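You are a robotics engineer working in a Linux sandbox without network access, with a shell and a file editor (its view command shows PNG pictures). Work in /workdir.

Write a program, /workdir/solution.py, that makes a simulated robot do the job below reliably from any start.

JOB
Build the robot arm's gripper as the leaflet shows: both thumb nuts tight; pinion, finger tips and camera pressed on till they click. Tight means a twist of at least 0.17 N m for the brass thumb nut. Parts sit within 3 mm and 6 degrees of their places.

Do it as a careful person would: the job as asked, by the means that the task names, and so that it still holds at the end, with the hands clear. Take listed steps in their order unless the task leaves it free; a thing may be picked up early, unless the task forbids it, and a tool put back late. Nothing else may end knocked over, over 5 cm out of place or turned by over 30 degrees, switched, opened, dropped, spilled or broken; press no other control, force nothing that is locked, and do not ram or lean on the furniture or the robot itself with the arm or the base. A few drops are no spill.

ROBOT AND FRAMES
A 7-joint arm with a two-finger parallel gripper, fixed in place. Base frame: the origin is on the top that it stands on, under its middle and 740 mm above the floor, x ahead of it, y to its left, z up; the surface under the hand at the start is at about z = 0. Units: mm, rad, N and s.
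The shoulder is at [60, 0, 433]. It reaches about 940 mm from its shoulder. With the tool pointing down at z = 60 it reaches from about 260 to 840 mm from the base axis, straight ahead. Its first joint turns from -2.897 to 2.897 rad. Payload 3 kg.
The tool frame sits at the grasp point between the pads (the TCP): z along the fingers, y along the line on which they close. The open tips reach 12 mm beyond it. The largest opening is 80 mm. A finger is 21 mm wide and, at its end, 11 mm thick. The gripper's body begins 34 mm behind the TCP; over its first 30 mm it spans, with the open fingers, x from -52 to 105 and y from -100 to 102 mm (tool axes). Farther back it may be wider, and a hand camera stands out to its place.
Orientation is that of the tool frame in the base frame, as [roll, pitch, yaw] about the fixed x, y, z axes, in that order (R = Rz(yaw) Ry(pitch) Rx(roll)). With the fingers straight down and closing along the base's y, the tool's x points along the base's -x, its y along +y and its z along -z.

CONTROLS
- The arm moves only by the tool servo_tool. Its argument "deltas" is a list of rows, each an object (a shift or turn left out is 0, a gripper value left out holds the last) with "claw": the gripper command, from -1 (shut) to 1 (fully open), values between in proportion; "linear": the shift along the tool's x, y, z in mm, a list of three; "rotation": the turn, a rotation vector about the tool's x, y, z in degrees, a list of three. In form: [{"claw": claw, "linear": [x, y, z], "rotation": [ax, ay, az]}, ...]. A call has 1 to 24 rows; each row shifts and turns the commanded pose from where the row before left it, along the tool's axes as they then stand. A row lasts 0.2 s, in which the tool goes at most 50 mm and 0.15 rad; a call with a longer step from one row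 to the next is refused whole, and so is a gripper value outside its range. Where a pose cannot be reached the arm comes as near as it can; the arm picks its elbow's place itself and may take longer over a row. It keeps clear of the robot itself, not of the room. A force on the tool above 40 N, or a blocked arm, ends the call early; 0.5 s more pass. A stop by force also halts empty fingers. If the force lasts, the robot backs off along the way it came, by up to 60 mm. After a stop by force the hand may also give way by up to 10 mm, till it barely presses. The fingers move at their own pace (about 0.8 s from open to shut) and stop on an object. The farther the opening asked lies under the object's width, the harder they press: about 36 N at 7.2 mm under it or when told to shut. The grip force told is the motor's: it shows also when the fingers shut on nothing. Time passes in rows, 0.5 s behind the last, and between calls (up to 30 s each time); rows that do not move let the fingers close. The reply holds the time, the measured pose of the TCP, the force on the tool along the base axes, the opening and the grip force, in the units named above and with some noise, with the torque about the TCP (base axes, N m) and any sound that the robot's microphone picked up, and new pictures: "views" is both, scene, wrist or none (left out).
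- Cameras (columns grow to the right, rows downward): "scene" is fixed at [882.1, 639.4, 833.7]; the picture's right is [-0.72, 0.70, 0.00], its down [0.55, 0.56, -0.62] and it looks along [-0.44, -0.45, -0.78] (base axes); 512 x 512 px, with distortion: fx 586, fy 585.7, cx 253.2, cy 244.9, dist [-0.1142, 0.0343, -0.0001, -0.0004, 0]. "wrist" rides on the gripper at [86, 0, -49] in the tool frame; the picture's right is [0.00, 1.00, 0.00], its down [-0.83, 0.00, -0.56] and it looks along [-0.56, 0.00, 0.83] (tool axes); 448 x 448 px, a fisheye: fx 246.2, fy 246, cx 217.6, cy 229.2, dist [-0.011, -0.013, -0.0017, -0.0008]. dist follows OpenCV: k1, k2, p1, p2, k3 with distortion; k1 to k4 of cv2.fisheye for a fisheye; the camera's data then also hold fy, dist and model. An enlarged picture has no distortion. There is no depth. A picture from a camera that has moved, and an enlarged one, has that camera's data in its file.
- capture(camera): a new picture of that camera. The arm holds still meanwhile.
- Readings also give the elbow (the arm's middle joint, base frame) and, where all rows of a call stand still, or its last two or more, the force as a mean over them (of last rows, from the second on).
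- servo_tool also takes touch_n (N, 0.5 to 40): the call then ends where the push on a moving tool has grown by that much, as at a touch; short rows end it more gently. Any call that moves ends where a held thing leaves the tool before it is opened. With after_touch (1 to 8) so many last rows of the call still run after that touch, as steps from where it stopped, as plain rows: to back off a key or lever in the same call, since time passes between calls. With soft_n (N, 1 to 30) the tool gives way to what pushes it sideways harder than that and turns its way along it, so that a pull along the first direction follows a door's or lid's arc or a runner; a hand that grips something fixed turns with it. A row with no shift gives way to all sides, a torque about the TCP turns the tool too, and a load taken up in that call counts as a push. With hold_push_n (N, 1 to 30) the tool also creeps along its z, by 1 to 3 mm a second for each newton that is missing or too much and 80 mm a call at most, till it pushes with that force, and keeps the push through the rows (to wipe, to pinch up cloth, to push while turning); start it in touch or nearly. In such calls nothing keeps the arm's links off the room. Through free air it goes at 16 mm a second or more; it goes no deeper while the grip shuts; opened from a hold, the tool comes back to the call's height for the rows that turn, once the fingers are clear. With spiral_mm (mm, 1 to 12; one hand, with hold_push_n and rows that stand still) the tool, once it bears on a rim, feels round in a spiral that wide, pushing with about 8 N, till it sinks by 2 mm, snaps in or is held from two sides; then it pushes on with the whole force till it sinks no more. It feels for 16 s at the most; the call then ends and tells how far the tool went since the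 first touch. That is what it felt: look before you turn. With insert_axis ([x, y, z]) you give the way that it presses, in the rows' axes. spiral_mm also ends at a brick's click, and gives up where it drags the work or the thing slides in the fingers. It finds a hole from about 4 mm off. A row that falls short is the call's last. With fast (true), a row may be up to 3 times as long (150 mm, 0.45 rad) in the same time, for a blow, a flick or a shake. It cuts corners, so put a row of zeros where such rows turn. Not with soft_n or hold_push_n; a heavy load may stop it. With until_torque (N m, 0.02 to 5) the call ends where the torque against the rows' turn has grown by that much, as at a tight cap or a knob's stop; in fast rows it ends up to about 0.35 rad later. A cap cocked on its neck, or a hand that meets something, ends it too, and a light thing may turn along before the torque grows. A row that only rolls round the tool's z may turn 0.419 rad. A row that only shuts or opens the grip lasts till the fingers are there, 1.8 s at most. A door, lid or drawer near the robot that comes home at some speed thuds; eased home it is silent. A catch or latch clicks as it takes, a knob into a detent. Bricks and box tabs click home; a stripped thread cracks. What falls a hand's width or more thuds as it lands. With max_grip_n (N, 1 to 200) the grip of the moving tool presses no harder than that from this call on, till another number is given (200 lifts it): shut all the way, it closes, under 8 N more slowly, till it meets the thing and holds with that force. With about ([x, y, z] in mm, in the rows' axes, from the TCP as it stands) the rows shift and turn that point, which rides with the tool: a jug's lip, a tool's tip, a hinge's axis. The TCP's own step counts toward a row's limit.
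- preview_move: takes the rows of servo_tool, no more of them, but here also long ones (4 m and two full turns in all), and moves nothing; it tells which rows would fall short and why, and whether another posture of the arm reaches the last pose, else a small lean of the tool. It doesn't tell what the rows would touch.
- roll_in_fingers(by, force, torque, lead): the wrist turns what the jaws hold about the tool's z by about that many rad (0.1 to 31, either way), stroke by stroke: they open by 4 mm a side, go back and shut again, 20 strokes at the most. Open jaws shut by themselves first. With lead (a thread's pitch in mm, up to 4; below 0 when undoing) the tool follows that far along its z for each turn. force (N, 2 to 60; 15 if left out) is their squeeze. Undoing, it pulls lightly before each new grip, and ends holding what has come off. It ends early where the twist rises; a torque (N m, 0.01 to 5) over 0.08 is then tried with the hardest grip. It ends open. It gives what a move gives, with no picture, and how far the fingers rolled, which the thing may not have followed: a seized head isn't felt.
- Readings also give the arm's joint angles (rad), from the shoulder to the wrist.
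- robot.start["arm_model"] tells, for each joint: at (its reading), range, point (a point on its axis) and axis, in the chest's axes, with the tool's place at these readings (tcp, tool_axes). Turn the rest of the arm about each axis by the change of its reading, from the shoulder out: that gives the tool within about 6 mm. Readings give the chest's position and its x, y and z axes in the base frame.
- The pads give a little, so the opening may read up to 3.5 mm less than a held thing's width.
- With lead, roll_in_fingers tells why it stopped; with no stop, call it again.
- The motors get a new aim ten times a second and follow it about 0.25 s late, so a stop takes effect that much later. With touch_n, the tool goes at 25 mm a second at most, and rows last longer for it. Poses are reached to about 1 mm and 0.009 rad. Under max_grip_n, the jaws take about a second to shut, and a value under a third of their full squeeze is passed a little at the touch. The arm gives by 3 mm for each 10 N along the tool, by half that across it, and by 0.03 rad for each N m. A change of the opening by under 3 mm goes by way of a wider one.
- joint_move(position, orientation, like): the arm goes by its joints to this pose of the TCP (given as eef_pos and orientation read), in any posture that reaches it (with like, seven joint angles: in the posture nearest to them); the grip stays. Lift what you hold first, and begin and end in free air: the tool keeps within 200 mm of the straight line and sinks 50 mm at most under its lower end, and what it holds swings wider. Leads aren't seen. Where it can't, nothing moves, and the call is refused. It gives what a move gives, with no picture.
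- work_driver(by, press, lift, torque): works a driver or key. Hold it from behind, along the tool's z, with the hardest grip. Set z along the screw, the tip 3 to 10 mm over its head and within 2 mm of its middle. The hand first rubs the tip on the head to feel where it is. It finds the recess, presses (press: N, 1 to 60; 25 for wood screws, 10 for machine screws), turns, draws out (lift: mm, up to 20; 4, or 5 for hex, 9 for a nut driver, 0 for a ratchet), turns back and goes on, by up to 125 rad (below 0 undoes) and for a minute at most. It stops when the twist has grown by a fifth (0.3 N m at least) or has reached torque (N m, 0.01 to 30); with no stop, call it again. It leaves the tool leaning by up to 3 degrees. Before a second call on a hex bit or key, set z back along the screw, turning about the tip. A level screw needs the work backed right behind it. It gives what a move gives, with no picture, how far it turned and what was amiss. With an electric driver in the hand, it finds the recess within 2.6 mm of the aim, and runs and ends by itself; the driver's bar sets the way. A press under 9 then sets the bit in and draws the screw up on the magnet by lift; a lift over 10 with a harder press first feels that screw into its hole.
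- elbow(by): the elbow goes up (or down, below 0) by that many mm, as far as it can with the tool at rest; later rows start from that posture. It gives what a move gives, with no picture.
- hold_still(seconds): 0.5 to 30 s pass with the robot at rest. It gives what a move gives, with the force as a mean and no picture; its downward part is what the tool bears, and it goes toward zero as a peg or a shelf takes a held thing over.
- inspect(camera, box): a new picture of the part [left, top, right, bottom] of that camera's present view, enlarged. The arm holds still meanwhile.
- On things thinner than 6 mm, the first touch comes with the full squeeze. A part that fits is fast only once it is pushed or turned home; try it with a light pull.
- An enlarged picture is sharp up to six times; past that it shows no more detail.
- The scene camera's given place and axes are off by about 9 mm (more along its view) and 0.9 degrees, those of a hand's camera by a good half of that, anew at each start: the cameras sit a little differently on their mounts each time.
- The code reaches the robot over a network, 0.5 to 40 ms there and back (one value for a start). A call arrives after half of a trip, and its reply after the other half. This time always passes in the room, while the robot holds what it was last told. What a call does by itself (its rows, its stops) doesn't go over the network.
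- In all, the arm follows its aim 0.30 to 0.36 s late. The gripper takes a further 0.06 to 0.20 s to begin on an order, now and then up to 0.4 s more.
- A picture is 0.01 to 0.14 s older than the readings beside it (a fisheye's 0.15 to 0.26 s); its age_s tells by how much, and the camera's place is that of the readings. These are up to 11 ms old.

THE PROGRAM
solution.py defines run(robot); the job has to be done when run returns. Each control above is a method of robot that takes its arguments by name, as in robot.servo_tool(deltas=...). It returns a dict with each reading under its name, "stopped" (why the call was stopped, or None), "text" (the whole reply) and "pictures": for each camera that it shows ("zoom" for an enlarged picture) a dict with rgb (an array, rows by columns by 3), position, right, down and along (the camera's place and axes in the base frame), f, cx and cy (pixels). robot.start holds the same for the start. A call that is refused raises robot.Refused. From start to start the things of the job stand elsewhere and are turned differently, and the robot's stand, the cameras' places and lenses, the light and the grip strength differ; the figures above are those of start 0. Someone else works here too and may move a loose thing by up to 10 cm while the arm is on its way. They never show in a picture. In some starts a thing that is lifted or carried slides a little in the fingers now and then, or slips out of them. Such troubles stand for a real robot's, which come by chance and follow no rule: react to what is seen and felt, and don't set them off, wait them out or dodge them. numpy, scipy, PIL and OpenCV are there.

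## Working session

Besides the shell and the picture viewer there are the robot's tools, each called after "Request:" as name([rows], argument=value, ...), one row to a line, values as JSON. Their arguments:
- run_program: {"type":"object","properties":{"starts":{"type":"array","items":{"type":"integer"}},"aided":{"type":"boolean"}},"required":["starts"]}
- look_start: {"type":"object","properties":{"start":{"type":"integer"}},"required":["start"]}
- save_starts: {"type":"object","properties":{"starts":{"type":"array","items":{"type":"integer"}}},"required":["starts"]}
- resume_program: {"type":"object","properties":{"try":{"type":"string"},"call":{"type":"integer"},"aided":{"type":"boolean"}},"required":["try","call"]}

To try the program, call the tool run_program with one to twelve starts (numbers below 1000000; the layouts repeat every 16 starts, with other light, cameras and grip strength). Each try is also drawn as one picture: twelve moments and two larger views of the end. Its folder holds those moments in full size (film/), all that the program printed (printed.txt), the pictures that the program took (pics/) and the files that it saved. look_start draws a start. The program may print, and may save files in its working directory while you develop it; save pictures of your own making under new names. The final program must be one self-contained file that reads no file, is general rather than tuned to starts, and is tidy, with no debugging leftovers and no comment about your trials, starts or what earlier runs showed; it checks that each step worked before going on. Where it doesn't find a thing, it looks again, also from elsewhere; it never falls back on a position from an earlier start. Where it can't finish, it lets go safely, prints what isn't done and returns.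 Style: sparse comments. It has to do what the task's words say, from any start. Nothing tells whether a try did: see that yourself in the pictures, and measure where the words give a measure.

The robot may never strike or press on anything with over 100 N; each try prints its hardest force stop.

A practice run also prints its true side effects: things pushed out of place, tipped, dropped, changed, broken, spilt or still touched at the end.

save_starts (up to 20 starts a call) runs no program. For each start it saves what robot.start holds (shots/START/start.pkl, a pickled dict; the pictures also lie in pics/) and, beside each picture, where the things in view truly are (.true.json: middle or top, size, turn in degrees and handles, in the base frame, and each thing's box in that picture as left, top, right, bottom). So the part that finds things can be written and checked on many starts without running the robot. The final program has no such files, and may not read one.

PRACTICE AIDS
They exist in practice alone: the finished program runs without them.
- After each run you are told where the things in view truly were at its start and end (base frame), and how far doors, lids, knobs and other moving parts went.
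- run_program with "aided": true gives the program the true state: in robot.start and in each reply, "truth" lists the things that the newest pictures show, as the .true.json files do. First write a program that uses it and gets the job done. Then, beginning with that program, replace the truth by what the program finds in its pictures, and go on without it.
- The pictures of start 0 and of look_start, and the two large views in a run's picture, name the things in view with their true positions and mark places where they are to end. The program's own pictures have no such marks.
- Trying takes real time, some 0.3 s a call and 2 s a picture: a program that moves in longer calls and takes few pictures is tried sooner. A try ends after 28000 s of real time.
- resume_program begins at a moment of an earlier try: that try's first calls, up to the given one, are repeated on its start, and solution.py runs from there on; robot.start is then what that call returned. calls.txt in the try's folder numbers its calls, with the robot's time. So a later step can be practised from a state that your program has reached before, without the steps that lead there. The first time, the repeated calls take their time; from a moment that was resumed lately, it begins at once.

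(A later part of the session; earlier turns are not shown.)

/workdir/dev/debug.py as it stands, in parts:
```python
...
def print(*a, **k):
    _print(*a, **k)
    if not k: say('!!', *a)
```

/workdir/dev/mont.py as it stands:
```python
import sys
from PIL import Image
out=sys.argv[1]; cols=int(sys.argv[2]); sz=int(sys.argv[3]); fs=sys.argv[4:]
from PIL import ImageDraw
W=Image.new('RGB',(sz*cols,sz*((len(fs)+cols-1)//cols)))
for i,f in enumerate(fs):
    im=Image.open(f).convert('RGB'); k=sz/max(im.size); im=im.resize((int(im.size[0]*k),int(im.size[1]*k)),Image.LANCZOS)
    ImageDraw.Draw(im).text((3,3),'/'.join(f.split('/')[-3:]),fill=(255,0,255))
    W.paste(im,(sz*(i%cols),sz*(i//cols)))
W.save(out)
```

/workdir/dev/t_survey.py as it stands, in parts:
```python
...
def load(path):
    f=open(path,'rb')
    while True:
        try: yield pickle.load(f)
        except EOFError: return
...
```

```bash
cd /workdir; cat dev/plan.py dev/job0.py dev/debug.py
```

```text
# ---------------------------------------------------------------- choosing a grip

class Grip:
    """A way to hold a part: over (x, y) of it, with the finger ends at height `floor`.

    The hand may lean about its closing line, stand off along the pads, and come in askew;
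    `square` is its pose on the part once the fingers have turned that straight.
    """

    def __init__(self, kind, x, y, floor, yaw, lean=0.0, off=0.0, skew=0.0):
        self.kind, self.x, self.y, self.floor, self.yaw, self.lean, self.off, self.skew = kind, x, y, floor, yaw, lean, off, skew
        upright = frame((off, 0, floor + 5 * np.cos(lean) + 10.5 * abs(np.sin(lean))), down(0) @ turn((0, lean, 0)))
        self.square, self.pose = (backed(flat(x, y, 0, a) @ upright, 7) for a in (yaw, yaw + skew))

    @cached_property
    def width(self):
        return self.breadth(self.square)

    @cached_property
    def span(self):
        return self.breadth(self.pose)

    @cached_property
    def depth(self):
        """How far the fingers reach down the part's sides."""
        x, y, z = apply(inverse(self.pose), SURFACES[self.kind]).T
        return 12 - z[(np.abs(x) < 25) & (np.abs(y) < 25)].min(initial=12)

    def breadth(self, pose):
        x, y, z = apply(inverse(pose), SURFACES[self.kind]).T
        return 2 * np.abs(y[(np.abs(x) < 11) & (z < 12.5) & (np.abs(y) < 32)]).max(initial=0)


def grips(kind, x, y, floor, count=4, first=0.0):
    return [Grip(kind, x, y, floor, first + k * 2 * np.pi / count) for k in range(count)]


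GRIPS = {
    'servo': grips('servo', -18, 0, 30.5, 2),
    'pinion': grips('pinion', 0, 0, 2.2, 16, np.pi / 16),
    'jaw': grips('jaw', 0, 0, 26.5),
    'bridge': grips('bridge', 0, 0, 6),
    'nut': grips('nut', 0, 0, 3, 24),
    'tip': grips('tip', 0, 0, 7) + grips('tip', 0, 0, 14),
    'camera': grips('camera', 0, 0, 10) + grips('camera', 0, 0, 14.5),
}
# Grips that do for moving a part aside, each list with its handicap.
SPARE_GRIPS = {
    'servo': [(0, grips('servo', -10, 0, 22, 2) + grips('servo', -10, 0, 30.5, 2))],
    'pinion': [(0, GRIPS['pinion']), (0.3, grips('pinion', 0, 0, 7, 16, np.pi / 16))],
    'jaw': [(0, GRIPS['jaw']), (0.2, grips('jaw', -35, 22.5, 10, 2)), (0.5, grips('jaw', -62, 22.5, 12, 2))],
    'bridge': [(0, GRIPS['bridge']), *[(handicap, grips('bridge', 0, side * y, 0.8, 2, np.pi / 2))
                                       for handicap, y in ((0.8, 32), (1.0, 42), (1.3, 48)) for side in (1, -1)]],
    'nut': [(0, grips('nut', 0, 0, 4, 12)), (0.15, grips('nut', 0, 0, 8, 12))],
    'tip': [(0, grips('tip', 0, 0, 7)), (0.1, grips('tip', 0, 0, 14))],
    'camera': [(0, grips('camera', 0, 0, 8)), (0.1, grips('camera', 0, 0, 14))],
}


def room_to_grip(part, grip, points):
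    """The opening to come in with, and the room that it leaves."""
    T = part.pose @ grip.pose
    if in_reach(T) and clearance(T, HAND_BODY, points, 2) > 1.2 and grip.width > 0 and in_reach(backed(T, grip.depth + 20)):
        for gap in (14, 8):
            blocks = hand_blocks(grip.span + gap)
            room = clearance(T, blocks, points, 8)
            if room > (3 if gap > 8 else 1.2) and clearance(T, blocks, part.points, 2) > 1:
                return grip.span + gap, room - (gap < 14)
    return 0, 0


def fitting_grips(points, part, seat, wrist=0.0):
    """Grips with room where the part lies and at its seat, best first: (grip, opening, seat as turned)."""
    seats = [seat @ flat(0, 0, 0, k * 2 * np.pi / SYMMETRY[part.kind]) for k in range(SYMMETRY[part.kind])]
    options, at_seat = [], {}
    for grip in GRIPS[part.kind]:
        opening, space = room_to_grip(part, grip, points)
        for turned in seats if space > 0 else ():
            T, P = part.pose @ grip.pose, turned @ grip.pose
            key = (*np.round(P[:3, 0], 2), grip.floor, round(grip.width))
            if key not in at_seat:
                at_seat[key] = clearance(P, hand_blocks(grip.width + 6), points, 6) if in_reach(P) else 0
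            if at_seat[key] > 1:
                effort = abs(wrist_turn(T) - wrist) + abs(wrist_turn(P) - wrist_turn(T))
                options.append((0.3 * effort + 0.3 * grip.floor - space - at_seat[key], len(options), grip, opening, turned))
    return [option[2:] for option in sorted(options)]


def shifting_grips(points, part, worst=np.inf):
    """Grips that do for moving the part elsewhere, the least awkward first: (grip, opening)."""
    skews = (0,) if part.kind in ('nut', 'pinion') else (0, -0.15, 0.15, -0.3, 0.3, -0.5, 0.5, -0.7, 0.7)
    ways = [(handicap + 0.8 * abs(lean) + 0.06 * abs(off) + 2.5 * abs(skew), base, lean, off, skew)
            for handicap, bases in SPARE_GRIPS[part.kind] for base in bases for skew in skews
            for lean in (0, -0.2, 0.2, -0.35, 0.35, -0.5, 0.5, 0.65, 0.78, 0.88) for off in (0, -4, 4, -7, 7)]
    options = []
    for awkward, base, lean, off, skew in sorted(ways, key=lambda way: way[0]):
        if awkward > min([worst, *(option[0] + 0.1 for option in options)]):
            break
        grip = Grip(part.kind, base.x, base.y, base.floor, base.yaw, lean, off, skew)
        opening, space = room_to_grip(part, grip, points)
        if space > 0:
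            stretch = max(np.linalg.norm(wrist_of(part.pose @ grip.pose) - SHOULDER) - 690, 0)
            options.append((awkward + 0.02 * stretch + 3 / (space + 0.5) - 0.35, len(options), grip, opening))
    return [option[2:] for option in sorted(options)]


def free_places(room, part, grip, seat):
    """Poses on bare table where the part can be set down from this grip and taken up again to be fitted."""
    points = room.points(without=part)
    middle = np.mean(bounds(SOLIDS[part.kind]), 0) * (1, 1, 0)
    outline = (SURFACES[part.kind][::10] - middle) * (1, 1, 0)
    bare = cv2.distanceTransform(room.bare.astype(np.uint8), cv2.DIST_L2, 5) * CELL
    places = GROUND[::5, ::5][bare[::5, ::5] > 35]
    out = np.linalg.norm(places[:, :2] - SHOULDER[:2], axis=1)
    places = places[(out > 300) & (out < 660) & (np.linalg.norm(places[:, :2] - room.housing.pose[:2, 3], axis=1) > 150)]
    others = cKDTree(points[:, :2])
    effort = (np.linalg.norm(places - part.middle, axis=1) + 0.5 * np.linalg.norm(places - seat[:3, 3], axis=1)
              - 3 * np.minimum(others.query(places[:, :2])[0], 60 + part.radius))
    start = wrist_turn(part.pose @ grip.square)
    for place in places[np.argsort(effort)][:150]:
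        for spin in (0, 0.5, -0.5, 1, -1, 1.6, -1.6, 2.3, -2.3, 3.1):
            there = Thing(part.kind, flat(*place, yaw_of(part.pose) + spin) @ frame(-middle))
            foot = apply(there.pose, outline + middle)
            T = there.pose @ grip.square
            if (sample(bare, foot[None, :, :2] / CELL + len(bare) / 2).min() > 25 and others.query(foot[:, :2])[0].min() > 25
                    and in_reach(T) and in_reach(backed(T, 80)) and in_reach(raised(T, 100)) and abs(wrist_turn(T) - start) < 3.5
                    and clearance(T, hand_blocks(grip.width + 14), points) > 2.5 and fitting_grips(points, there, seat)):
                yield there.pose
                break


# ---------------------------------------------------------------- getting about and looking

class GiveUp(Exception):
    pass


class Scout:
    """Moves the hand about the room and keeps track of where things are."""

    def __init__(self, robot):
        self.robot = robot
        self.arm = Arm(robot)
        self.room = Room()
        self.table = None
        self.held = None

    def gauge(self):
        """A function that tells how much room the hand and its load have at a pose."""
        blocks, points = hand_blocks(self.arm.width), self.room.points()
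        if not self.held:
            return lambda T: clearance(T, blocks, points)
        load, tree = self.held.points[::3], cKDTree(points)
        return lambda T: min(clearance(T, blocks, points), apply(T, load)[:, 2].min(),
                             tree.query(apply(T, load), distance_upper_bound=20)[0].min() - 2)

    def travel(self, goal):
        """Goes to goal by the lowest clear way; False if there is none."""
        arm, room_at = self.arm, self.gauge()
        if room_at(goal) < 1:
            return False

        def way_up(T, height):
            least = min(10.0, room_at(T) - 1.5)
            for out in (T, backed(T, 40), backed(T, 90)):
                if in_reach(raised(out, height)) and all(room_at(P) > least for P in line_between(out, raised(out, height), 12)):
                    return [T, out, raised(out, height)]
            return None

        for height in (0, 80, 100, 125, 150, 190, 250, 330):
            leave, arrive = way_up(arm.aim, height) or [arm.aim], way_up(goal, height)
            first = arm.angles if np.allclose(leave[-1], arm.aim) else arm.chain.posture(leave[-1])
            last = arrive and arm.chain.posture(arrive[-1])
            if first is None or last is None:
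                continue
            shares = np.linspace(0, 1, int(np.abs(last - first) @ (50, 50, 30, 30, 15, 20, 8)) + 3)[1:]
            if all(room_at(arm.chain.forward(first + u * (last - first))[0]) > 9 for u in shares):
                return arm.along(leave) and arm.swing(arrive[-1], last) and arm.along(arrive[::-1])
        return False

    def viewpoints(self, target, height, slants, towards=None):
        """Poses from which the camera sees the target, the handiest first."""
        turns = np.r_[wrist_turn(self.arm.aim), np.linspace(-1.57, 3.14, 7)]
        options = []
        for slant in slants:
            for side in np.arange(8 if slant else 1) * np.pi / 4:
                eye = target + height * np.array([np.tan(slant) * np.cos(side), np.tan(slant) * np.sin(side), 1])
                if towards is not None and (target - eye)[:2] @ towards[:2] < 0:
                    continue
                for wrist in turns:
                    axes = down(wrist + np.pi + bearing(eye))
                    T = frame(eye - axes @ self.arm.mount[:3, 3], axes)
                    column, row = self.arm.pixel_of(target, T)[0]
                    if in_reach(T) and 130 < column < 310 and 60 < row < 230:
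                        effort = np.linalg.norm((T - self.arm.aim)[:3, 3]) + 90 * abs(wrist_turn(T) - turns[0])
                        options.append((effort + 500 * slant + abs(column - 218), len(options), eye, T))
        return [(eye, T) for _, _, eye, T in sorted(options)]

    def go_and_look(self, target, half, height, slants=(0, 0.3, 0.55, 0.75), towards=None, part=None):
        """A picture of the target from the best place that the hand can get to, or None."""
        options = self.viewpoints(target, height, slants, towards)
        if part:
            options.sort(key=lambda option: round(5 * behind(option[0], part.points[::20], self.room.blocks()).mean()))
        room_at = self.gauge()
        free = (T for _, T in options if room_at(T) > 10)
        for _, T in zip(range(8), free):
            if self.travel(T):
                return self.arm.look(target, half)
        return None

    def find_housing(self):
        """Finds housing and leaflet in the scene camera, then measures the housing with the hand's."""
        scene = View(self.robot.start['pictures']['scene'])
        for swing in (0.6, -1.2, 0.6, None):
            table = table_tint(scene)
            rough = None if table is None else find_housing(scene, table)
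            leaflet = rough and find_leaflet(scene, table, rough)
            if leaflet:
                break
            if swing is None:
                raise GiveUp('the housing and the leaflet were not found')
            about = frame(SHOULDER) @ flat(0, 0, 0, swing) @ frame(-SHOULDER)
            self.arm.move(raised(self.arm.aim, 340))
            self.arm.move(about @ self.arm.aim, rest=2)
            scene = View(self.robot.capture(camera='scene')['pictures']['scene'])
        rough = refine(scene, rough, reaches=(4, 3, 2, 2))
        self.room.fixed += [rough, leaflet]
        self.calibrate(rough)
        rough.pose = rough.pose @ flat(0, 0, 0, np.pi * (rough.pose[:3, 0] @ self.room.housing.pose[:3, 0] < 0))
        error = self.room.housing.pose @ inverse(rough.pose)
        self.room.fixed[1:] = [self.room.housing, Thing('peg', self.room.housing.pose), Thing('leaflet', error @ leaflet.pose)]

    def calibrate(self, rough):
        """Fits the housing's place and the camera's mount together, from all round."""
        arm, place = self.arm, rough.pose[:3, 3]
        first = self.go_and_look(place + 30 * UP, 200, 250)
        self.table = first and table_tint(first)
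        housing = self.table is not None and find_housing(first, self.table)
        if not housing:
            raise GiveUp('the hand camera does not find the housing')
        ends = [refine(first, Thing('housing', housing.pose @ flat(0, 0, 0, a))) for a in (0, np.pi)]
        housing = min(ends, key=lambda h: sample(first.ink('light'), first.project(apply(h.pose, (*PEG, 46)))[None])[0, 0])
        place, views = housing.pose[:3, 3], [first]
        stations = [(-1.5, -40, 0, 150, 0), (-1.5, 50, 50, 140, 0), (0, -20, -50, 140, 0), (0, -10, 0, 150, 0.3),
                    (1.6, -30, 0, 150, 0), (3.0, 10, 40, 140, -0.3), (3.0, -50, -30, 150, 0)]
        for wrist, back, side, height, tilt in stations if wrist_turn(arm.aim) < 0.8 else stations[::-1]:
            axes = down(wrist + np.pi + bearing(place))
            if self.travel(frame(place + axes @ (back, side, -height), axes @ turn((0, tilt, 0)))):
                views.append(arm.look(place + 30 * UP, 90))
        mount = arm.mount

        def scene(x):
            for view in views:
                view.pose = view.tool @ mount @ frame(x[4:7], turn(x[7:]))
            return [(view, flat(*x[:4]), FEATURES['housing'], ()) for view in views]

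        start = np.r_[place[:2], 0, yaw_of(housing.pose), np.zeros(6)]
        spread = (8, 8, 0.5, 0.05, 6, 6, 10, 0.015, 0.015, 0.015)
        DEBUG(views=views, housing=housing, mount=mount)
        x, matched, _ = fit_edges(scene, start, spread, (50, 35, 25, 16, 10, 6, 4, 3, 3))
        say('calibration', x.round(3), matched)
        if matched < 0.6:
            raise GiveUp('the housing could not be measured')
        self.room.housing = Thing('housing', flat(*x[:4]))
        arm.mount = mount @ frame(x[4:7], turn(x[7:]))

    def note_parts(self, view):
        """Replaces what is known of the loose parts in view by what the picture shows."""
        table = table_tint(view)
        self.table = self.table if table is None else table
        hiding = self.room.blocks() + view.hand
        seen = spot(view, self.table, hiding)
        self.room.bare |= ground_map(view, colour_masks(view, self.table)['table']) > 0.5
        DEBUG(survey=view, fixed=self.room.fixed + self.room.fitted, parts=seen)

        def grade(part):
            """How well the picture shows a part at that place."""
            pixels = view.project(part.points[::20])
            inside = ((pixels > 5) & (pixels < len(view.rgb) - 5)).all(1).mean()
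            way = view.pose[:3, 3] - part.middle
            return (inside * (1 - behind(view.pose[:3, 3], part.points[::20], hiding).mean())) ** 3 * view.focal[0] * way[2] / (way @ way)

        for part in seen:
            part.grade = grade(part)
        kept = [old for old in self.room.loose if grade(old) < max(0.6 * old.grade, 0.1)]
        fresh = [new for new in seen if new.grade > 0.1 and not any(new.overlaps(old) for old in kept)]
        self.room.loose = kept + fresh
        return fresh

    def survey(self, wanted=None, turn_by=0.0):
        """Looks over the table on both sides of the housing; with a kind, only till one is seen."""
        for out in (1, 0, -1):
            towards = turn((0, 0, turn_by)) @ self.room.housing.pose[:3, 0] * out
            view = self.go_and_look(self.room.housing.pose[:3, 3] + 260 * towards, 300, 290, (0.3, 0.55) if out else (0, 0.3), towards)
            if view and any(part.kind == wanted for part in self.note_parts(view)):
                return

    def look_closer(self, part):
        """The part as measured from close by, or None if it is not there."""
        view = self.go_and_look(part.middle, 100, 230, part=part)
        self.room.loose = [other for other in self.room.loose if other is not part]
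        seen = [new for new in (self.note_parts(view) if view else ()) if new.kind == part.kind]
        for new in sorted(seen, key=lambda p: np.linalg.norm(p.middle - part.middle)):
            fitted = refine(view, new, self.room.blocks())
            say('located', part.kind, fitted.middle[:2].round(1), round(np.degrees(yaw_of(fitted.pose))), round(new.score, 2), round(fitted.score, 2))
            if fitted.score > 0.35:
                new.pose = fitted.pose
                return new
        return None

    def locate(self, kind):
        """A loose part of the kind, measured from close by."""
        for turn_by in (0, 0.5, -0.5, 1.57, None):
            for _ in range(4):
                known = [part for part in self.room.loose if part.kind == kind]
                part = known and self.look_closer(max(known, key=lambda p: p.score - np.linalg.norm(p.middle - self.room.housing.middle) / 1000))
                if part:
                    return part
            if turn_by is not None:
                self.survey(kind, turn_by)
        raise GiveUp(f'no loose {kind} was found')


import pickle, time
np.set_printoptions(suppress=True, linewidth=200, precision=3)
LOG = []
def DEBUG(**k):
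    for v in k.get('views', []): v.inks = {}
    def plain(v):
        if isinstance(v, View): return dict(picture=v.picture, pose=v.pose.copy(), tool=getattr(v, 'tool', None), width=getattr(v, 'width', None))
        if isinstance(v, Thing): return (v.kind, v.pose.copy(), v.score)
        if isinstance(v, (list, tuple)): return [plain(u) for u in v]
        return v
    with open('log.pkl', 'ab') as f: pickle.dump({n: plain(v) for n, v in k.items()}, f)
_look = Arm.look
def look(self, *a):
    v = _look(self, *a); v.width = self.width; return v
Arm.look = look
class Spy:
    def __init__(s, robot): s.r = robot; s.n = 0
    def __getattr__(s, name):
        f = getattr(s.r, name)
        if name in ('start', 'Refused'): return f
        def call(**k):
            r = f(**k); s.n += 1
            with open('spy.txt', 'a') as o:
                keep = [l for l in r['text'].split('\n') if not l.startswith(('chest', 'elbow'))]
                o.write(f"{s.n} {name} {({a: b for a, b in k.items() if a != 'deltas'})} rows={len(k.get('deltas', []))} | " + ' | '.join(keep) + '\n')
            if r.get('truth'): TRUTH[:] = r['truth']
            return r
        return call
TRUTH = []

def say(*a):
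    with open('say.txt', 'a') as f: print(*a, file=f)
_print = print
def print(*a, **k):
    _print(*a, **k)
    if not k: say('!!', *a)
```

```bash
cd /workdir; cat dev/job1.py; cat dev/build.sh; sed -n 180,200p runs/024_start7/spy.txt | sed 's/{.*}//' | cut -c1-500
```

```text
# ---------------------------------------------------------------- the job

class Step:
    """A part's place on the housing, and how far above it the part first meets its guide."""

    def __init__(self, name, kind, place, entry):
        self.name, self.kind, self.seat, self.entry = name, kind, flat(*place), entry


STEPS = [
    Step('servo', 'servo', (0, 0, 7, 0), 28),
    Step('pinion', 'pinion', (0, 0, 46.6, 0), 7),
    *[Step(f'jaw {k + 1}', 'jaw', (side * JAW_POST, 0, DECK, k * np.pi), 23.5) for k, side in enumerate((1, -1))],
    Step('bridge plate', 'bridge', (0, 0, POST_TOP, 0), 15.5),
    *[Step(f'thumb nut {k + 1}', 'nut', (0, y, POST_TOP + 4, 0), 11.5) for k, y in enumerate(STUDS)],
    *[Step(f'finger tip {k + 1}', 'tip', (side * JAW_POST, 0, DECK + 43.8, 0), 13.5) for k, side in enumerate((1, -1))],
    Step('camera', 'camera', (*PEG, DECK, 0), 12),
]
CLICKING = ('pinion', 'tip', 'camera')
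PITCH, TIGHT = 1.0, 0.2


class Astray(Exception):
    """A part is not where, or not held how, it was taken to be."""


class Handler(Scout):
    """Takes parts up and sets them down."""

    def pick(self, part, grip, opening):
        """Takes the part up; False if the hand cannot get to it."""
        arm = self.arm
        arm.grip(opening)
        if not self.travel(backed(part.pose @ grip.pose, grip.depth + 20)):
            return False
        view = arm.look(part.middle, part.radius + 12)
        hiding = self.room.blocks()
        if behind(view.pose[:3, 3], part.points[::10], hiding).mean() < 0.6:
            now = refine(view, part, hiding, (20, 12, 8, 5, 3, 3))
            DEBUG(close=view, part=now)
            say('close', (now.middle - part.middle)[:2].round(1), rotation_between(part.pose, now.pose)[2].round(3), round(now.score, 2))
            if now.score < 0.5 or np.linalg.norm(now.middle - part.middle) > 4:
                raise Astray(f'the {part.kind} is not where it was seen')
            part.pose = now.pose
        T = part.pose @ grip.pose
        arm.settle(backed(T, grip.depth + 5))
        arm.move(T, 5, touch_n=5)
        self.say('down')
        if np.linalg.norm((arm.pose - T)[:3, 3]) < 4:
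            arm.grip(0)
        if not grip.width - 4 < arm.width < max(grip.width, grip.span) + 1.5:
            self.say('missed')
            arm.grip(opening)
            arm.move(backed(T, grip.depth + 20), 15)
            raise Astray(f'the fingers did not close on the {part.kind}')
        self.room.loose.remove(part)
        self.grip, self.held = grip, Thing(part.kind, inverse(grip.square))
        view = self.look_at_held()
        stands = arm.pose @ self.held.pose
        stands = refine(view, Thing(part.kind, flat(*stands[:2, 3], part.pose[2, 3], yaw_of(stands))), hiding, (25, 16, 10, 6, 4, 3))
        if stands.score > 0.5:
            self.held.pose = inverse(arm.pose) @ stands.pose
        self.first_sight = self.sight_of_held(view, self.held.pose)
        say('held', (self.held.pose @ grip.square)[:3, 3].round(1), rotation_between(inverse(grip.square), self.held.pose).round(3), round(stands.score, 2), 'w', arm.width, grip.width)
        arm.move(shifted(backed(arm.aim, 15), 5 * UP), 10)
        self.check_hold()
        return True

    def look_at_held(self):
        return self.arm.look(apply(self.arm.pose, self.held.middle), self.held.radius + 10)

    def sight_of_held(self, view, guess, reaches=(25, 16, 10, 6, 4, 3)):
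        """The held part in the tool frame, as the picture shows it."""
        def pose(x):
            return frame(x[:3], turn(x[3:])) @ guess
        x, matched, _ = fit_edges(lambda x: [(view, view.tool @ pose(x), FEATURES[self.held.kind], ())], np.zeros(6),
                                  (3, 0.5, 3, 0.01, 0.08, 0.02), reaches)
        DEBUG(inhand=view, held=Thing(self.held.kind, guess), x=x)
        return Thing(self.held.kind, pose(x), matched)

    def check_hold(self):
        if self.arm.width < self.grip.width - 4.5:
            self.say('DROPPED')
            self.held = None
            raise Astray(f'the {self.grip.kind} slipped out of the fingers')

    def carry(self, where, height):
        """Brings the held part to that height over its place; the hand's pose for it there, or None."""
        reached = self.travel(shifted(where @ inverse(self.held.pose), height * UP))
        self.check_hold()
        return where @ inverse(self.held.pose) if reached else None

    def note_sliding(self):
        """Looks whether the part has slid in the fingers; False if its pose there is no longer known."""
        now = self.sight_of_held(self.look_at_held(), self.first_sight.pose)
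        slide = now.pose @ inverse(self.first_sight.pose)
        moved = np.linalg.norm(apply(slide, self.held.points) - self.held.points, axis=1).max()
        say('slide', slide[:3, 3].round(1), rotation_between(np.eye(4), slide).round(3), round(moved, 1), round(self.first_sight.score, 2), round(now.score, 2), 'SLID' if moved > 1.2 or now.score < 0.45 else '')
        if now.score < 0.45:
            return False
        if moved > 1.2:
            self.held.pose, self.first_sight = slide @ self.held.pose, now
        return True

    def set_down(self, there):
        """Sets the held part down on the table; False if the hand cannot get there."""
        arm = self.arm
        T = self.carry(there, 25)
        if T is None:
            return False
        if self.note_sliding() and self.gauge()(shifted(there @ inverse(self.held.pose), 3 * UP)) > 1:
            T = there @ inverse(self.held.pose)
            arm.move(shifted(T, 15 * UP), 10)
        arm.move(shifted(T, -2 * UP), 5, touch_n=3)
        self.say('set down')
        arm.grip(self.grip.width + 12)
        self.room.loose.append(Thing(self.held.kind, there))
        self.held = None
        arm.move(backed(arm.aim, self.grip.depth + 20), 15)
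        return True

    def put_aside(self, seat):
        """Frees the hand of what it holds."""
        part = Thing(self.held.kind, self.arm.pose @ self.held.pose)
        for _, there in zip(range(4), free_places(self.room, part, self.grip, seat)):
            if self.set_down(there):
                return
        raise GiveUp(f'there is no place to set the {part.kind} down')

    def shift(self, part, seat):
        """Moves an awkwardly placed part to where it can be gripped for fitting."""
        for grip, opening in shifting_grips(self.room.points(without=part), part)[:5]:
            say('shift', part.kind, grip.x, grip.y, grip.floor, 'lean', grip.lean, 'off', grip.off, 'skew', grip.skew)
            if any(True for _ in free_places(self.room, part, grip, seat)) and self.pick(part, grip, opening):
                return self.put_aside(seat)
        raise Astray(f'the hand cannot get at the {part.kind}')


class Builder(Handler):
    def build(self):
        self.find_housing()
        self.survey()
        say([(p.kind[:3], *p.middle[:2].round().astype(int).tolist()) for p in self.room.loose])
        self.clear_surroundings()
        for step in STEPS:
            self.fit(step)
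        self.inspect_work()

    def seat_of(self, step):
        return self.room.housing.pose @ step.seat

    def clear_surroundings(self):
        """Moves parts off the housing that the growing assembly would shut in."""
        housing = self.room.housing
        for index, step in {step.kind: (index, step) for index, step in enumerate(STEPS)}.values():
            points = np.concatenate([housing.points, *[Thing(s.kind, self.seat_of(s)).points for s in STEPS[:index]]])
            for part in [p for p in self.room.loose if p.kind == step.kind and np.linalg.norm(p.middle - housing.middle) < 160]:
                if index and not shifting_grips(points, part, 0.7):
                    try:
                        part = self.look_closer(part)
                        if part:
                            self.shift(part, self.seat_of(step))
                    except Astray as trouble:
                        print(trouble)

    def fit(self, step):
        seat = self.seat_of(step)
        say('==', step.name, self.arm.reply['time'])
        for _ in range(10):
            try:
                part = self.locate(step.kind)
                for grip, opening, turned in fitting_grips(self.room.points(without=part), part, seat, wrist_turn(self.arm.aim))[:3]:
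                    if self.pick(part, grip, opening):
                        return self.install(step, turned)
                self.shift(part, seat)
            except Astray as trouble:
                print(f'{step.name}: {trouble}')
                if self.held:
                    self.put_aside(seat)
        raise GiveUp(f'the {step.name} could not be fitted')

    def install(self, step, seat):
        arm, room = self.arm, self.room
        if step.kind == 'nut':
            seat = seat @ flat(0, 0, 0, 2.8 - wrist_turn(seat @ inverse(self.held.pose)))
        top = max(thing.points[:, 2].max() for thing in (room.housing, *room.fitted))
        if self.carry(seat, top + 14 - seat[2, 3]) is None:
            raise Astray('the hand cannot bring it to its place')
        for _ in range(3):
            if self.insert(step, seat):
                break
        else:
            raise Astray('it does not go in')
        if step.kind == 'nut':
            self.screw_down(seat)
        arm.grip(self.grip.width + 6)
        self.held = None
        arm.move(raised(arm.aim, top + 45), 15)
        part = Thing(step.kind, seat)
        if not self.is_seated(part):
            raise Astray('it is not seen in its place')
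        room.fitted.append(part)

    def insert(self, step, seat):
        """Lowers the held part onto its guide and presses it home; False, with the part lifted off, if it sticks."""
        arm = self.arm
        arm.move(shifted(seat @ inverse(self.held.pose), (step.entry + 8) * UP), 15, rest=2, touch_n=8)
        self.check_hold()
        known = self.note_sliding()
        P = seat @ inverse(self.held.pose)
        if not known or np.linalg.norm(lean_of(P)) > 0.12 or clearance(P, hand_blocks(self.grip.width + 6), self.room.points()) < 0.3:
            raise Astray('it has slid in the fingers')
        over = shifted(P, (step.entry + 4) * UP)
        arm.settle(over)
        arm.clicked = False
        arm.move(shifted(P, -1.5 * UP), 3, touch_n=4)
        self.say('in')
        arm.press(5)
        self.say(f'pressed, left {(arm.pose - P)[2, 3]:.1f}')
        if (arm.pose - P)[2, 3] > step.entry - 2.5 and step.kind != 'pinion':
            arm.press(10, spiral_mm=3)
            self.say(f'SPIRAL, left {(arm.pose - P)[2, 3]:.1f}')
        for force in (9, 14, 20) if step.kind in CLICKING else ():
            if not arm.clicked:
                arm.press(force)
                self.say(f'pressed {force}, left {(arm.pose - P)[2, 3]:.1f}')
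        left = (arm.pose - P)[2, 3]
        arm.ease_off()
        self.check_hold()
        if arm.clicked if step.kind in CLICKING else left < (step.entry - 2.5 if step.kind == 'nut' else 2):
            return True
        arm.move(raised(arm.aim, over[2, 3] + 4), 5, touch_n=15)
        return False

    def screw_down(self, seat):
        """Runs the nut down with a light grip that slips at the end, then tightens it with a hard one."""
        arm, opening = self.arm, self.grip.width + 6
        first, last = arm.chain.limits[:, 6] + (0.3, -0.25)
        home = (seat @ inverse(self.held.pose))[2, 3]
        place = np.r_[seat[:2, 3], arm.pose[2, 3]]
        to_go = place[2] - home + 0.5
        for _ in range(20):
            if to_go > 0:
                arm.grip(0, 10)
                sink = PITCH * (last - arm.angles[6]) / (2 * np.pi)
                to_go, place[2] = to_go - sink, max(place[2] - sink, home)
                arm.spin(last, place)
            else:
                arm.grip(0)
                arm.follow([arm.aim @ flat(0, 0, 0, 0.012 * k) for k in range(1, 25)], until_torque=0.24)
                twist = arm.twist()
                self.say(f'twist {twist:.2f}')
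                if twist > TIGHT:
                    return
                to_go = 0.0 if twist > 0.06 else 0.1
            arm.grip(opening)
            arm.spin(first, place)
        raise GiveUp('a thumb nut does not get tight')

    def is_seated(self, part):
        hiding = [block for thing in self.room.fitted if thing is not part for block in thing.blocks]
        view = self.arm.look(part.middle, part.radius + 15)
        seen = refine(view, part, hiding, (12, 8, 5, 3, 3))
        DEBUG(after=view, fixed=[seen])
        truth = [(apply(inverse(self.room.housing.pose), t['centre']).round(1), t['yaw'], t['tilt']) for t in TRUTH if np.linalg.norm(np.array(t['centre']) - part.middle) < 8]
        say('seated', (seen.middle - part.middle)[:2].round(1), rotation_between(part.pose, seen.pose)[2].round(3), round(seen.score, 2), truth[:1])
        return True

    def inspect_work(self):
        pass

    def say(self, tag):
        r = self.arm.reply
        extra = [l[:50] for l in r['text'].split('\n') if l.startswith(('heard', 'stopped', 'spiral', 'felt'))]
        say(tag, r['time'], apply(inverse(self.room.housing.pose), self.arm.pose[:3, 3]).round(1), 'F', self.arm.force.round(1), 'w', r['grip_width'], *extra)


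def run(robot):
    builder = Builder(Spy(robot))
    try:
        builder.build()
    except GiveUp as why:
        print('NOT DONE', why)
    builder.arm.move(raised(builder.arm.aim, 260))
    print('finished', len(builder.room.fitted), builder.arm.reply['time'])
cd /workdir; cat dev/geo.py dev/models.py dev/sight.py dev/arm.py dev/plan.py dev/job0.py dev/debug.py dev/job1.py "$@" > solution.py; python3 -c "import ast;ast.parse(open('solution.py').read())"
180 inspect  rows=0 | 1.21 times; it has an f, cx and cy of its own
181 joint_move  rows=0 | time: 247.2 | eef_pos: [248.7, -368.0, 182.1] | orientation: [3.138, -0.002, 0.702] | contact_force: [0.3, -0.6, 0.8] | moment: [0.01, 0.02, 0.01] | grip_width: 16.0 | grasp_force: 0.0 | joint angles: [-1.051, 0.164, -0.042, 2.677, 0.03, 0.298, 1.319]
182 hold_still  rows=0 | time: 248.2 | eef_pos: [248.7, -367.8, 182.0] | orientation: [3.138, -0.002, 0.702] | contact_force: [-0.5, 0.7, -0.5] | mean force: [0.31, 0.18, 0.17] | moment: [-0.01, 0.0, 0.05] | grip_width: 16.0 | grasp_force: 0.1 | joint angles: [-1.049, 0.164, -0.042, 2.679, 0.03, 0.297, 1.321]
183 inspect  rows=0 | 1.22 times; it has an f, cx and cy of its own
184 servo_tool  rows=5 | time: 251.9 | eef_pos: [248.7, -366.7, 331.0] | orientation: [3.138, -0.002, 0.702] | contact_force: [-0.9, 0.1, -0.8] | moment: [-0.01, 0.01, -0.03] | grip_width: 16.0 | grasp_force: 0.1 | joint angles: [-1.03, -0.257, -0.068, 2.639, -0.023, 0.757, 1.36] | joints allow a turn about the tool's z of: [0.698, -5.76]
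185 joint_move  rows=0 | time: 253.8 | eef_pos: [434.6, -289.3, 341.8] | orientation: [-3.133, 0.007, 1.115] | contact_force: [0.7, 0.4, -0.8] | moment: [-0.04, 0.0, 0.01] | grip_width: 16.0 | grasp_force: 0.0 | joint angles: [-0.691, -0.094, 0.037, 2.429, -0.007, 0.815, 1.375] | stops so far: 1, the hardest at 40 N | stopped: the force on the tool passed its limit at 40 N (the readings are from after the stop); the commanded pose is now the measured one
186 joint_move  rows=0 | time: 255.1 | eef_pos: [449.8, -277.2, 340.5] | orientation: [3.124, 0.009, 1.155] | contact_force: [-1.7, -0.8, 0.3] | moment: [0.04, -0.09, -0.02] | grip_width: 16.0 | grasp_force: 0.1 | joint angles: [-0.67, -0.089, 0.052, 2.433, 0.0, 0.78, 1.368] | stops so far: 2, the hardest at 40 N | stopped: the force on the tool passed its limit at 40 N (the readings are from after the stop); the commanded pose is now the measured one
187 joint_move  rows=0 | time: 256.5 | eef_pos: [463.6, -265.8, 340.7] | orientation: [3.11, 0.005, 1.18] | contact_force: [-0.7, 0.9, -0.2] | moment: [-0.08, -0.11, 0.06] | grip_width: 16.0 | grasp_force: 0.1 | joint angles: [-0.651, -0.08, 0.068, 2.426, 0.009, 0.764, 1.374] | stops so far: 3, the hardest at 40 N | stopped: the force on the tool passed its limit at 40 N (the readings are from after the stop); the commanded pose is now the measured one
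188 joint_move  rows=0 | time: 257.8 | eef_pos: [471.7, -258.7, 340.6] | orientation: [3.096, 0.002, 1.199] | contact_force: [-0.1, -0.6, -0.8] | moment: [0.01, 0.02, -0.03] | grip_width: 16.0 | grasp_force: 0.2 | joint angles: [-0.639, -0.079, 0.077, 2.428, 0.017, 0.747, 1.368] | stops so far: 4, the hardest at 40 N | stopped: the force on the tool passed its limit at 40 N (the readings are from after the stop); the commanded pose is now the measured one
189 joint_move  rows=0 | time: 259.1 | eef_pos: [477.5, -253.8, 340.4] | orientation: [3.105, 0.003, 1.22] | contact_force: [-0.7, 0.0, -1.2] | moment: [-0.04, -0.02, 0.02] | grip_width: 16.0 | grasp_force: 0.0 | joint angles: [-0.632, -0.068, 0.084, 2.414, 0.014, 0.759, 1.365] | stops so far: 5, the hardest at 40 N | stopped: the force on the tool passed its limit at 40 N (the readings are from after the stop); the commanded pose is now the measured one
190 joint_move  rows=0 | time: 260.4 | eef_pos: [484.6, -248.3, 340.9] | orientation: [3.097, 0.005, 1.239] | contact_force: [-2.1, 1.4, 1.4] | moment: [-0.11, -0.17, -0.05] | grip_width: 16.0 | grasp_force: 0.1 | joint angles: [-0.621, -0.063, 0.091, 2.409, 0.016, 0.75, 1.361] | stops so far: 6, the hardest at 40 N | stopped: the force on the tool passed its limit at 40 N (the readings are from after the stop); the commanded pose is now the measured one
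191 joint_move  rows=0 | time: 261.8 | eef_pos: [498.7, -236.1, 342.5] | orientation: [3.081, 0.01, 1.288] | contact_force: [-0.2, 0.8, 0.0] | moment: [-0.06, -0.01, 0.03] | grip_width: 16.0 | grasp_force: 0.0 | joint angles: [-0.602, -0.054, 0.106, 2.398, 0.014, 0.735, 1.347] | stops so far: 7, the hardest at 40 N | stopped: the force on the tool passed its limit at 40 N (the readings are from after the stop); the commanded pose is now the measured one
192 joint_move  rows=0 | time: 265.3 | eef_pos: [476.7, 442.8, 232.9] | orientation: [3.139, 0.002, 2.54] | contact_force: [-0.9, -0.2, 0.7] | moment: [-0.01, 0.03, 0.02] | grip_width: 16.0 | grasp_force: 0.1 | joint angles: [0.791, 0.447, 0.026, 2.002, -0.019, 0.693, 1.429] | stops so far: 7, the hardest at 40 N
193 hold_still  rows=0 | time: 266.3 | eef_pos: [476.8, 442.6, 232.9] | orientation: [3.139, 0.0, 2.54] | contact_force: [0.3, -0.3, 0.2] | mean force: [0.09, 0.23, -0.24] | moment: [0.0, -0.01, -0.01] | grip_width: 16.0 | grasp_force: 0.1 | joint angles: [0.789, 0.447, 0.026, 2.002, -0.019, 0.693, 1.429] | stops so far: 7, the hardest at 40 N
194 capture  rows=0 | taken
195 joint_move  rows=0 | time: 269.8 | eef_pos: [464.3, 372.8, 233.4] | orientation: [3.138, 0.0, -2.391] | contact_force: [0.2, 0.6, -0.6] | moment: [0.01, 0.01, 0.04] | grip_width: 16.0 | grasp_force: 0.0 | joint angles: [0.714, 0.311, 0.03, 2.224, -0.01, 0.607, 0.0] | stops so far: 7, the hardest at 40 N
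196 hold_still  rows=0 | time: 270.8 | eef_pos: [464.3, 372.9, 233.5] | orientation: [3.138, 0.0, -2.393] | contact_force: [-0.4, -0.5, -0.5] | mean force: [-0.28, -0.15, -0.04] | moment: [0.02, 0.02, 0.01] | grip_width: 16.0 | grasp_force: 0.1 | joint angles: [0.716, 0.311, 0.03, 2.224, -0.01, 0.607, 0.002] | stops so far: 7, the hardest at 40 N
197 capture  rows=0 | taken
198 joint_move  rows=0 | time: 273.4 | eef_pos: [330.9, 214.2, 232.9] | orientation: [3.141, 0.003, -1.873] | contact_force: [0.2, 0.8, -0.1] | moment: [0.01, -0.04, 0.0] | grip_width: 16.0 | grasp_force: 0.1 | joint angles: [0.639, -0.171, 0.033, 2.901, 0.019, 0.408, -0.614] | stops so far: 7, the hardest at 40 N
199 hold_still  rows=0 | time: 274.4 | eef_pos: [331.0, 214.4, 233.2] | orientation: [3.141, 0.003, -1.873] | contact_force: [-0.5, -0.7, -0.6] | mean force: [0.31, 0.05, -0.24] | moment: [0.04, -0.01, 0.01] | grip_width: 16.0 | grasp_force: 0.1 | joint angles: [0.639, -0.173, 0.033, 2.899, 0.019, 0.412, -0.613] | stops so far: 7, the hardest at 40 N
200 capture  rows=0 | taken
```

View /workdir/runs/024_start7/film.png

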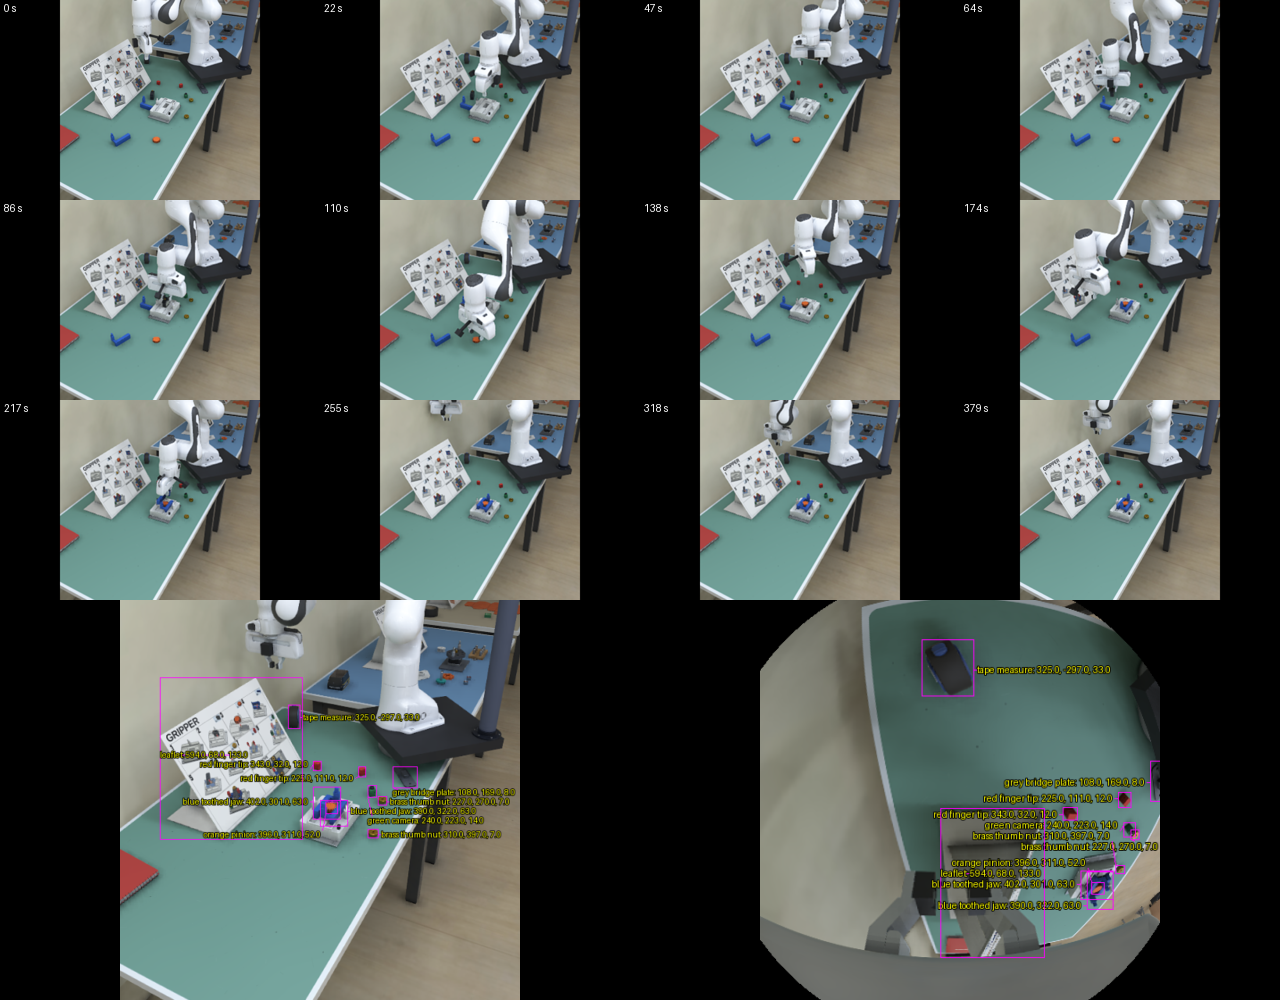

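```bash
cd /workdir; ls shots/0 shots/0/pics; python3 dev/mont.py tmp/m.png 4 400 $(for i in $(seq 0 15); do ls shots/$i/pics/*scene.png; done); cat dev/mk_layouts.py; python3 - <<'E'
import pickle, numpy as np
L=pickle.load(open('dev/layouts.pkl','rb'))
print(type(L), list(L)[:3] if isinstance(L,dict) else len(L))
print(L[0])
E
```

```text
shots/0:
pics
start.pkl

shots/0/pics:
000_scene.json
000_scene.png
000_scene.true.json
000_wrist.json
000_wrist.png
000_wrist.true.json
import sys,json,pickle,time
exec(''.join(open(f'dev/{n}.py').read() for n in ('geo','models','sight')))
OFF={'servo':((-10,0),np.pi),'jaw':((-35.6,11.4),0)}
NAME={'servo':'servo','jaw':'jaw','plate':'bridge','pinion':'pinion','tip':'tip','nut':'nut','camera':'camera','leaflet':'leaflet'}
out={}
for i in range(16):
    s=pickle.load(open(f'shots/{i}/start.pkl','rb')); v=View(s['pictures']['scene'])
    tb=table_tint(v); H=refine(v,find_housing(v,tb),reaches=(4,3,2,2)); L=find_leaflet(v,tb,H)
    parts=spot(v,tb,H.blocks+L.blocks+Thing('stand',np.eye(4)).blocks)
    T=[]
    for t in json.load(open(f'shots/{i}/pics/000_scene.true.json'))['things']:
        k=NAME[t['name'].split()[-1]]
        if k=='leaflet': continue
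        o,dy=OFF.get(k,((0,0),0)); T.append(Thing(k,flat(*t['centre'][:2],0,np.radians(t['yaw'])+dy)@frame((-o[0],-o[1],0))))
    A=[];B=[]
    for t in T:
        c=[p for p in parts if p.kind==t.kind and np.linalg.norm(p.middle-t.middle)<45 and p.score>.5]
        if c: A.append([*c[0].middle[:2],1]); B.append(t.middle[:2])
    M=np.linalg.lstsq(np.array(A),np.array(B),rcond=None)[0]
    h=np.r_[H.pose[:2,3],1]@M; yaw=np.round(yaw_of(H.pose)/(np.pi/4))*np.pi/4
    if (L.pose[:2,3]-h)@(-np.sin(yaw),np.cos(yaw))>0: yaw+=np.pi
    l=np.r_[L.pose[:2,3],1]@M; L.pose[:2,3]=l
    bare=ground_map(v,colour_masks(v,tb)['table'])>.5
    out[i]=dict(H=flat(*h,0,yaw),L=L.pose,parts=[(t.kind,t.pose) for t in T],bare=bare); print(i,h.round(),round(np.degrees(yaw)))
pickle.dump(out,open('dev/layouts.pkl','wb'))
<class 'dict'> [0, 1, 2]
{'H': array([[  1.        ,   0.        ,   0.        , 499.72318656],
       [  0.        ,   1.        ,  -0.        , 191.23144195],
       [ -0.        ,   0.        ,   1.        ,   0.        ],
       [  0.        ,   0.        ,   0.        ,   1.        ]]), 'L': array([[  1.        ,   0.        ,   0.        , 383.10212941],
       [  0.        ,   0.89156829,  -0.45288629, -11.97553416],
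       [  0.        ,   0.45288629,   0.89156829,   0.        ],
       [  0.        ,   0.        ,   0.        ,   1.        ]]), 'parts': [('servo', array([[-2.07911691e-01,  9.78147601e-01,  0.00000000e+00,
         5.56920883e+02],
       [-9.78147601e-01, -2.07911691e-01,  0.00000000e+00,
         3.18218524e+02],
       [ 0.00000000e+00,  0.00000000e+00,  1.00000000e+00,
         0.00000000e+00],
       [ 0.00000000e+00,  0.00000000e+00,  0.00000000e+00,
         1.00000000e+00]])), ('jaw', array([[ 2.92371705e-01, -9.56304756e-01,  0.00000000e+00,
         8.03310307e+02],
       [ 9.56304756e-01,  2.92371705e-01,  0.00000000e+00,
         2.86711412e+02],
       [ 0.00000000e+00,  0.00000000e+00,  1.00000000e+00,
         0.00000000e+00],
       [ 0.00000000e+00,  0.00000000e+00,  0.00000000e+00,
         1.00000000e+00]])), ('jaw', array([[ 9.56304756e-01, -2.92371705e-01,  0.00000000e+00,
         3.65377487e+02],
       [ 2.92371705e-01,  9.56304756e-01,  0.00000000e+00,
         1.44506558e+02],
       [ 0.00000000e+00,  0.00000000e+00,  1.00000000e+00,
         0.00000000e+00],
       [ 0.00000000e+00,  0.00000000e+00,  0.00000000e+00,
         1.00000000e+00]])), ('bridge', array([[ 9.98629535e-01,  5.23359562e-02,  0.00000000e+00,
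         1.45000000e+02],
       [-5.23359562e-02,  9.98629535e-01,  0.00000000e+00,
         1.98000000e+02],
       [ 0.00000000e+00,  0.00000000e+00,  1.00000000e+00,
         0.00000000e+00],
       [ 0.00000000e+00,  0.00000000e+00,  0.00000000e+00,
         1.00000000e+00]])), ('pinion', array([[-3.48994967e-02,  9.99390827e-01,  0.00000000e+00,
         5.02000000e+02],
       [-9.99390827e-01, -3.48994967e-02,  0.00000000e+00,
         7.40000000e+01],
       [ 0.00000000e+00,  0.00000000e+00,  1.00000000e+00,
         0.00000000e+00],
       [ 0.00000000e+00,  0.00000000e+00,  0.00000000e+00,
         1.00000000e+00]])), ('tip', array([[-9.65925826e-01,  2.58819045e-01,  0.00000000e+00,
         3.55000000e+02],
       [-2.58819045e-01, -9.65925826e-01,  0.00000000e+00,
         2.91000000e+02],
       [ 0.00000000e+00,  0.00000000e+00,  1.00000000e+00,
         0.00000000e+00],
       [ 0.00000000e+00,  0.00000000e+00,  0.00000000e+00,
         1.00000000e+00]])), ('tip', array([[  0.89879405,  -0.43837115,   0.        , 402.        ],
       [  0.43837115,   0.89879405,   0.        , 183.        ],
       [  0.        ,   0.        ,   1.        ,   0.        ],
       [  0.        ,   0.        ,   0.        ,   1.        ]])), ('nut', array([[-5.00000000e-01,  8.66025404e-01,  0.00000000e+00,
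         5.79000000e+02],
       [-8.66025404e-01, -5.00000000e-01,  0.00000000e+00,
         2.64000000e+02],
       [ 0.00000000e+00,  0.00000000e+00,  1.00000000e+00,
         0.00000000e+00],
       [ 0.00000000e+00,  0.00000000e+00,  0.00000000e+00,
         1.00000000e+00]])), ('nut', array([[ -0.83867057,  -0.54463904,   0.        , 372.        ],
       [  0.54463904,  -0.83867057,   0.        , 337.        ],
       [  0.        ,   0.        ,   1.        ,   0.        ],
       [  0.        ,   0.        ,   0.        ,   1.        ]])), ('camera', array([[ 9.27183855e-01,  3.74606593e-01,  0.00000000e+00,
         4.38000000e+02],
       [-3.74606593e-01,  9.27183855e-01,  0.00000000e+00,
         3.14000000e+02],
       [ 0.00000000e+00,  0.00000000e+00,  1.00000000e+00,
         0.00000000e+00],
       [ 0.00000000e+00,  0.00000000e+00,  0.00000000e+00,
         1.00000000e+00]]))], 'bare': array([[False, False, False, ..., False, False, False],
       [False, False, False, ..., False, False, False],
       [False, False, False, ..., False, False, False],
       ...,
       [False, False, False, ..., False, False, False],
       [False, False, False, ..., False, False, False],
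       [False, False, False, ..., False, False, False]], shape=(440, 440))}
```

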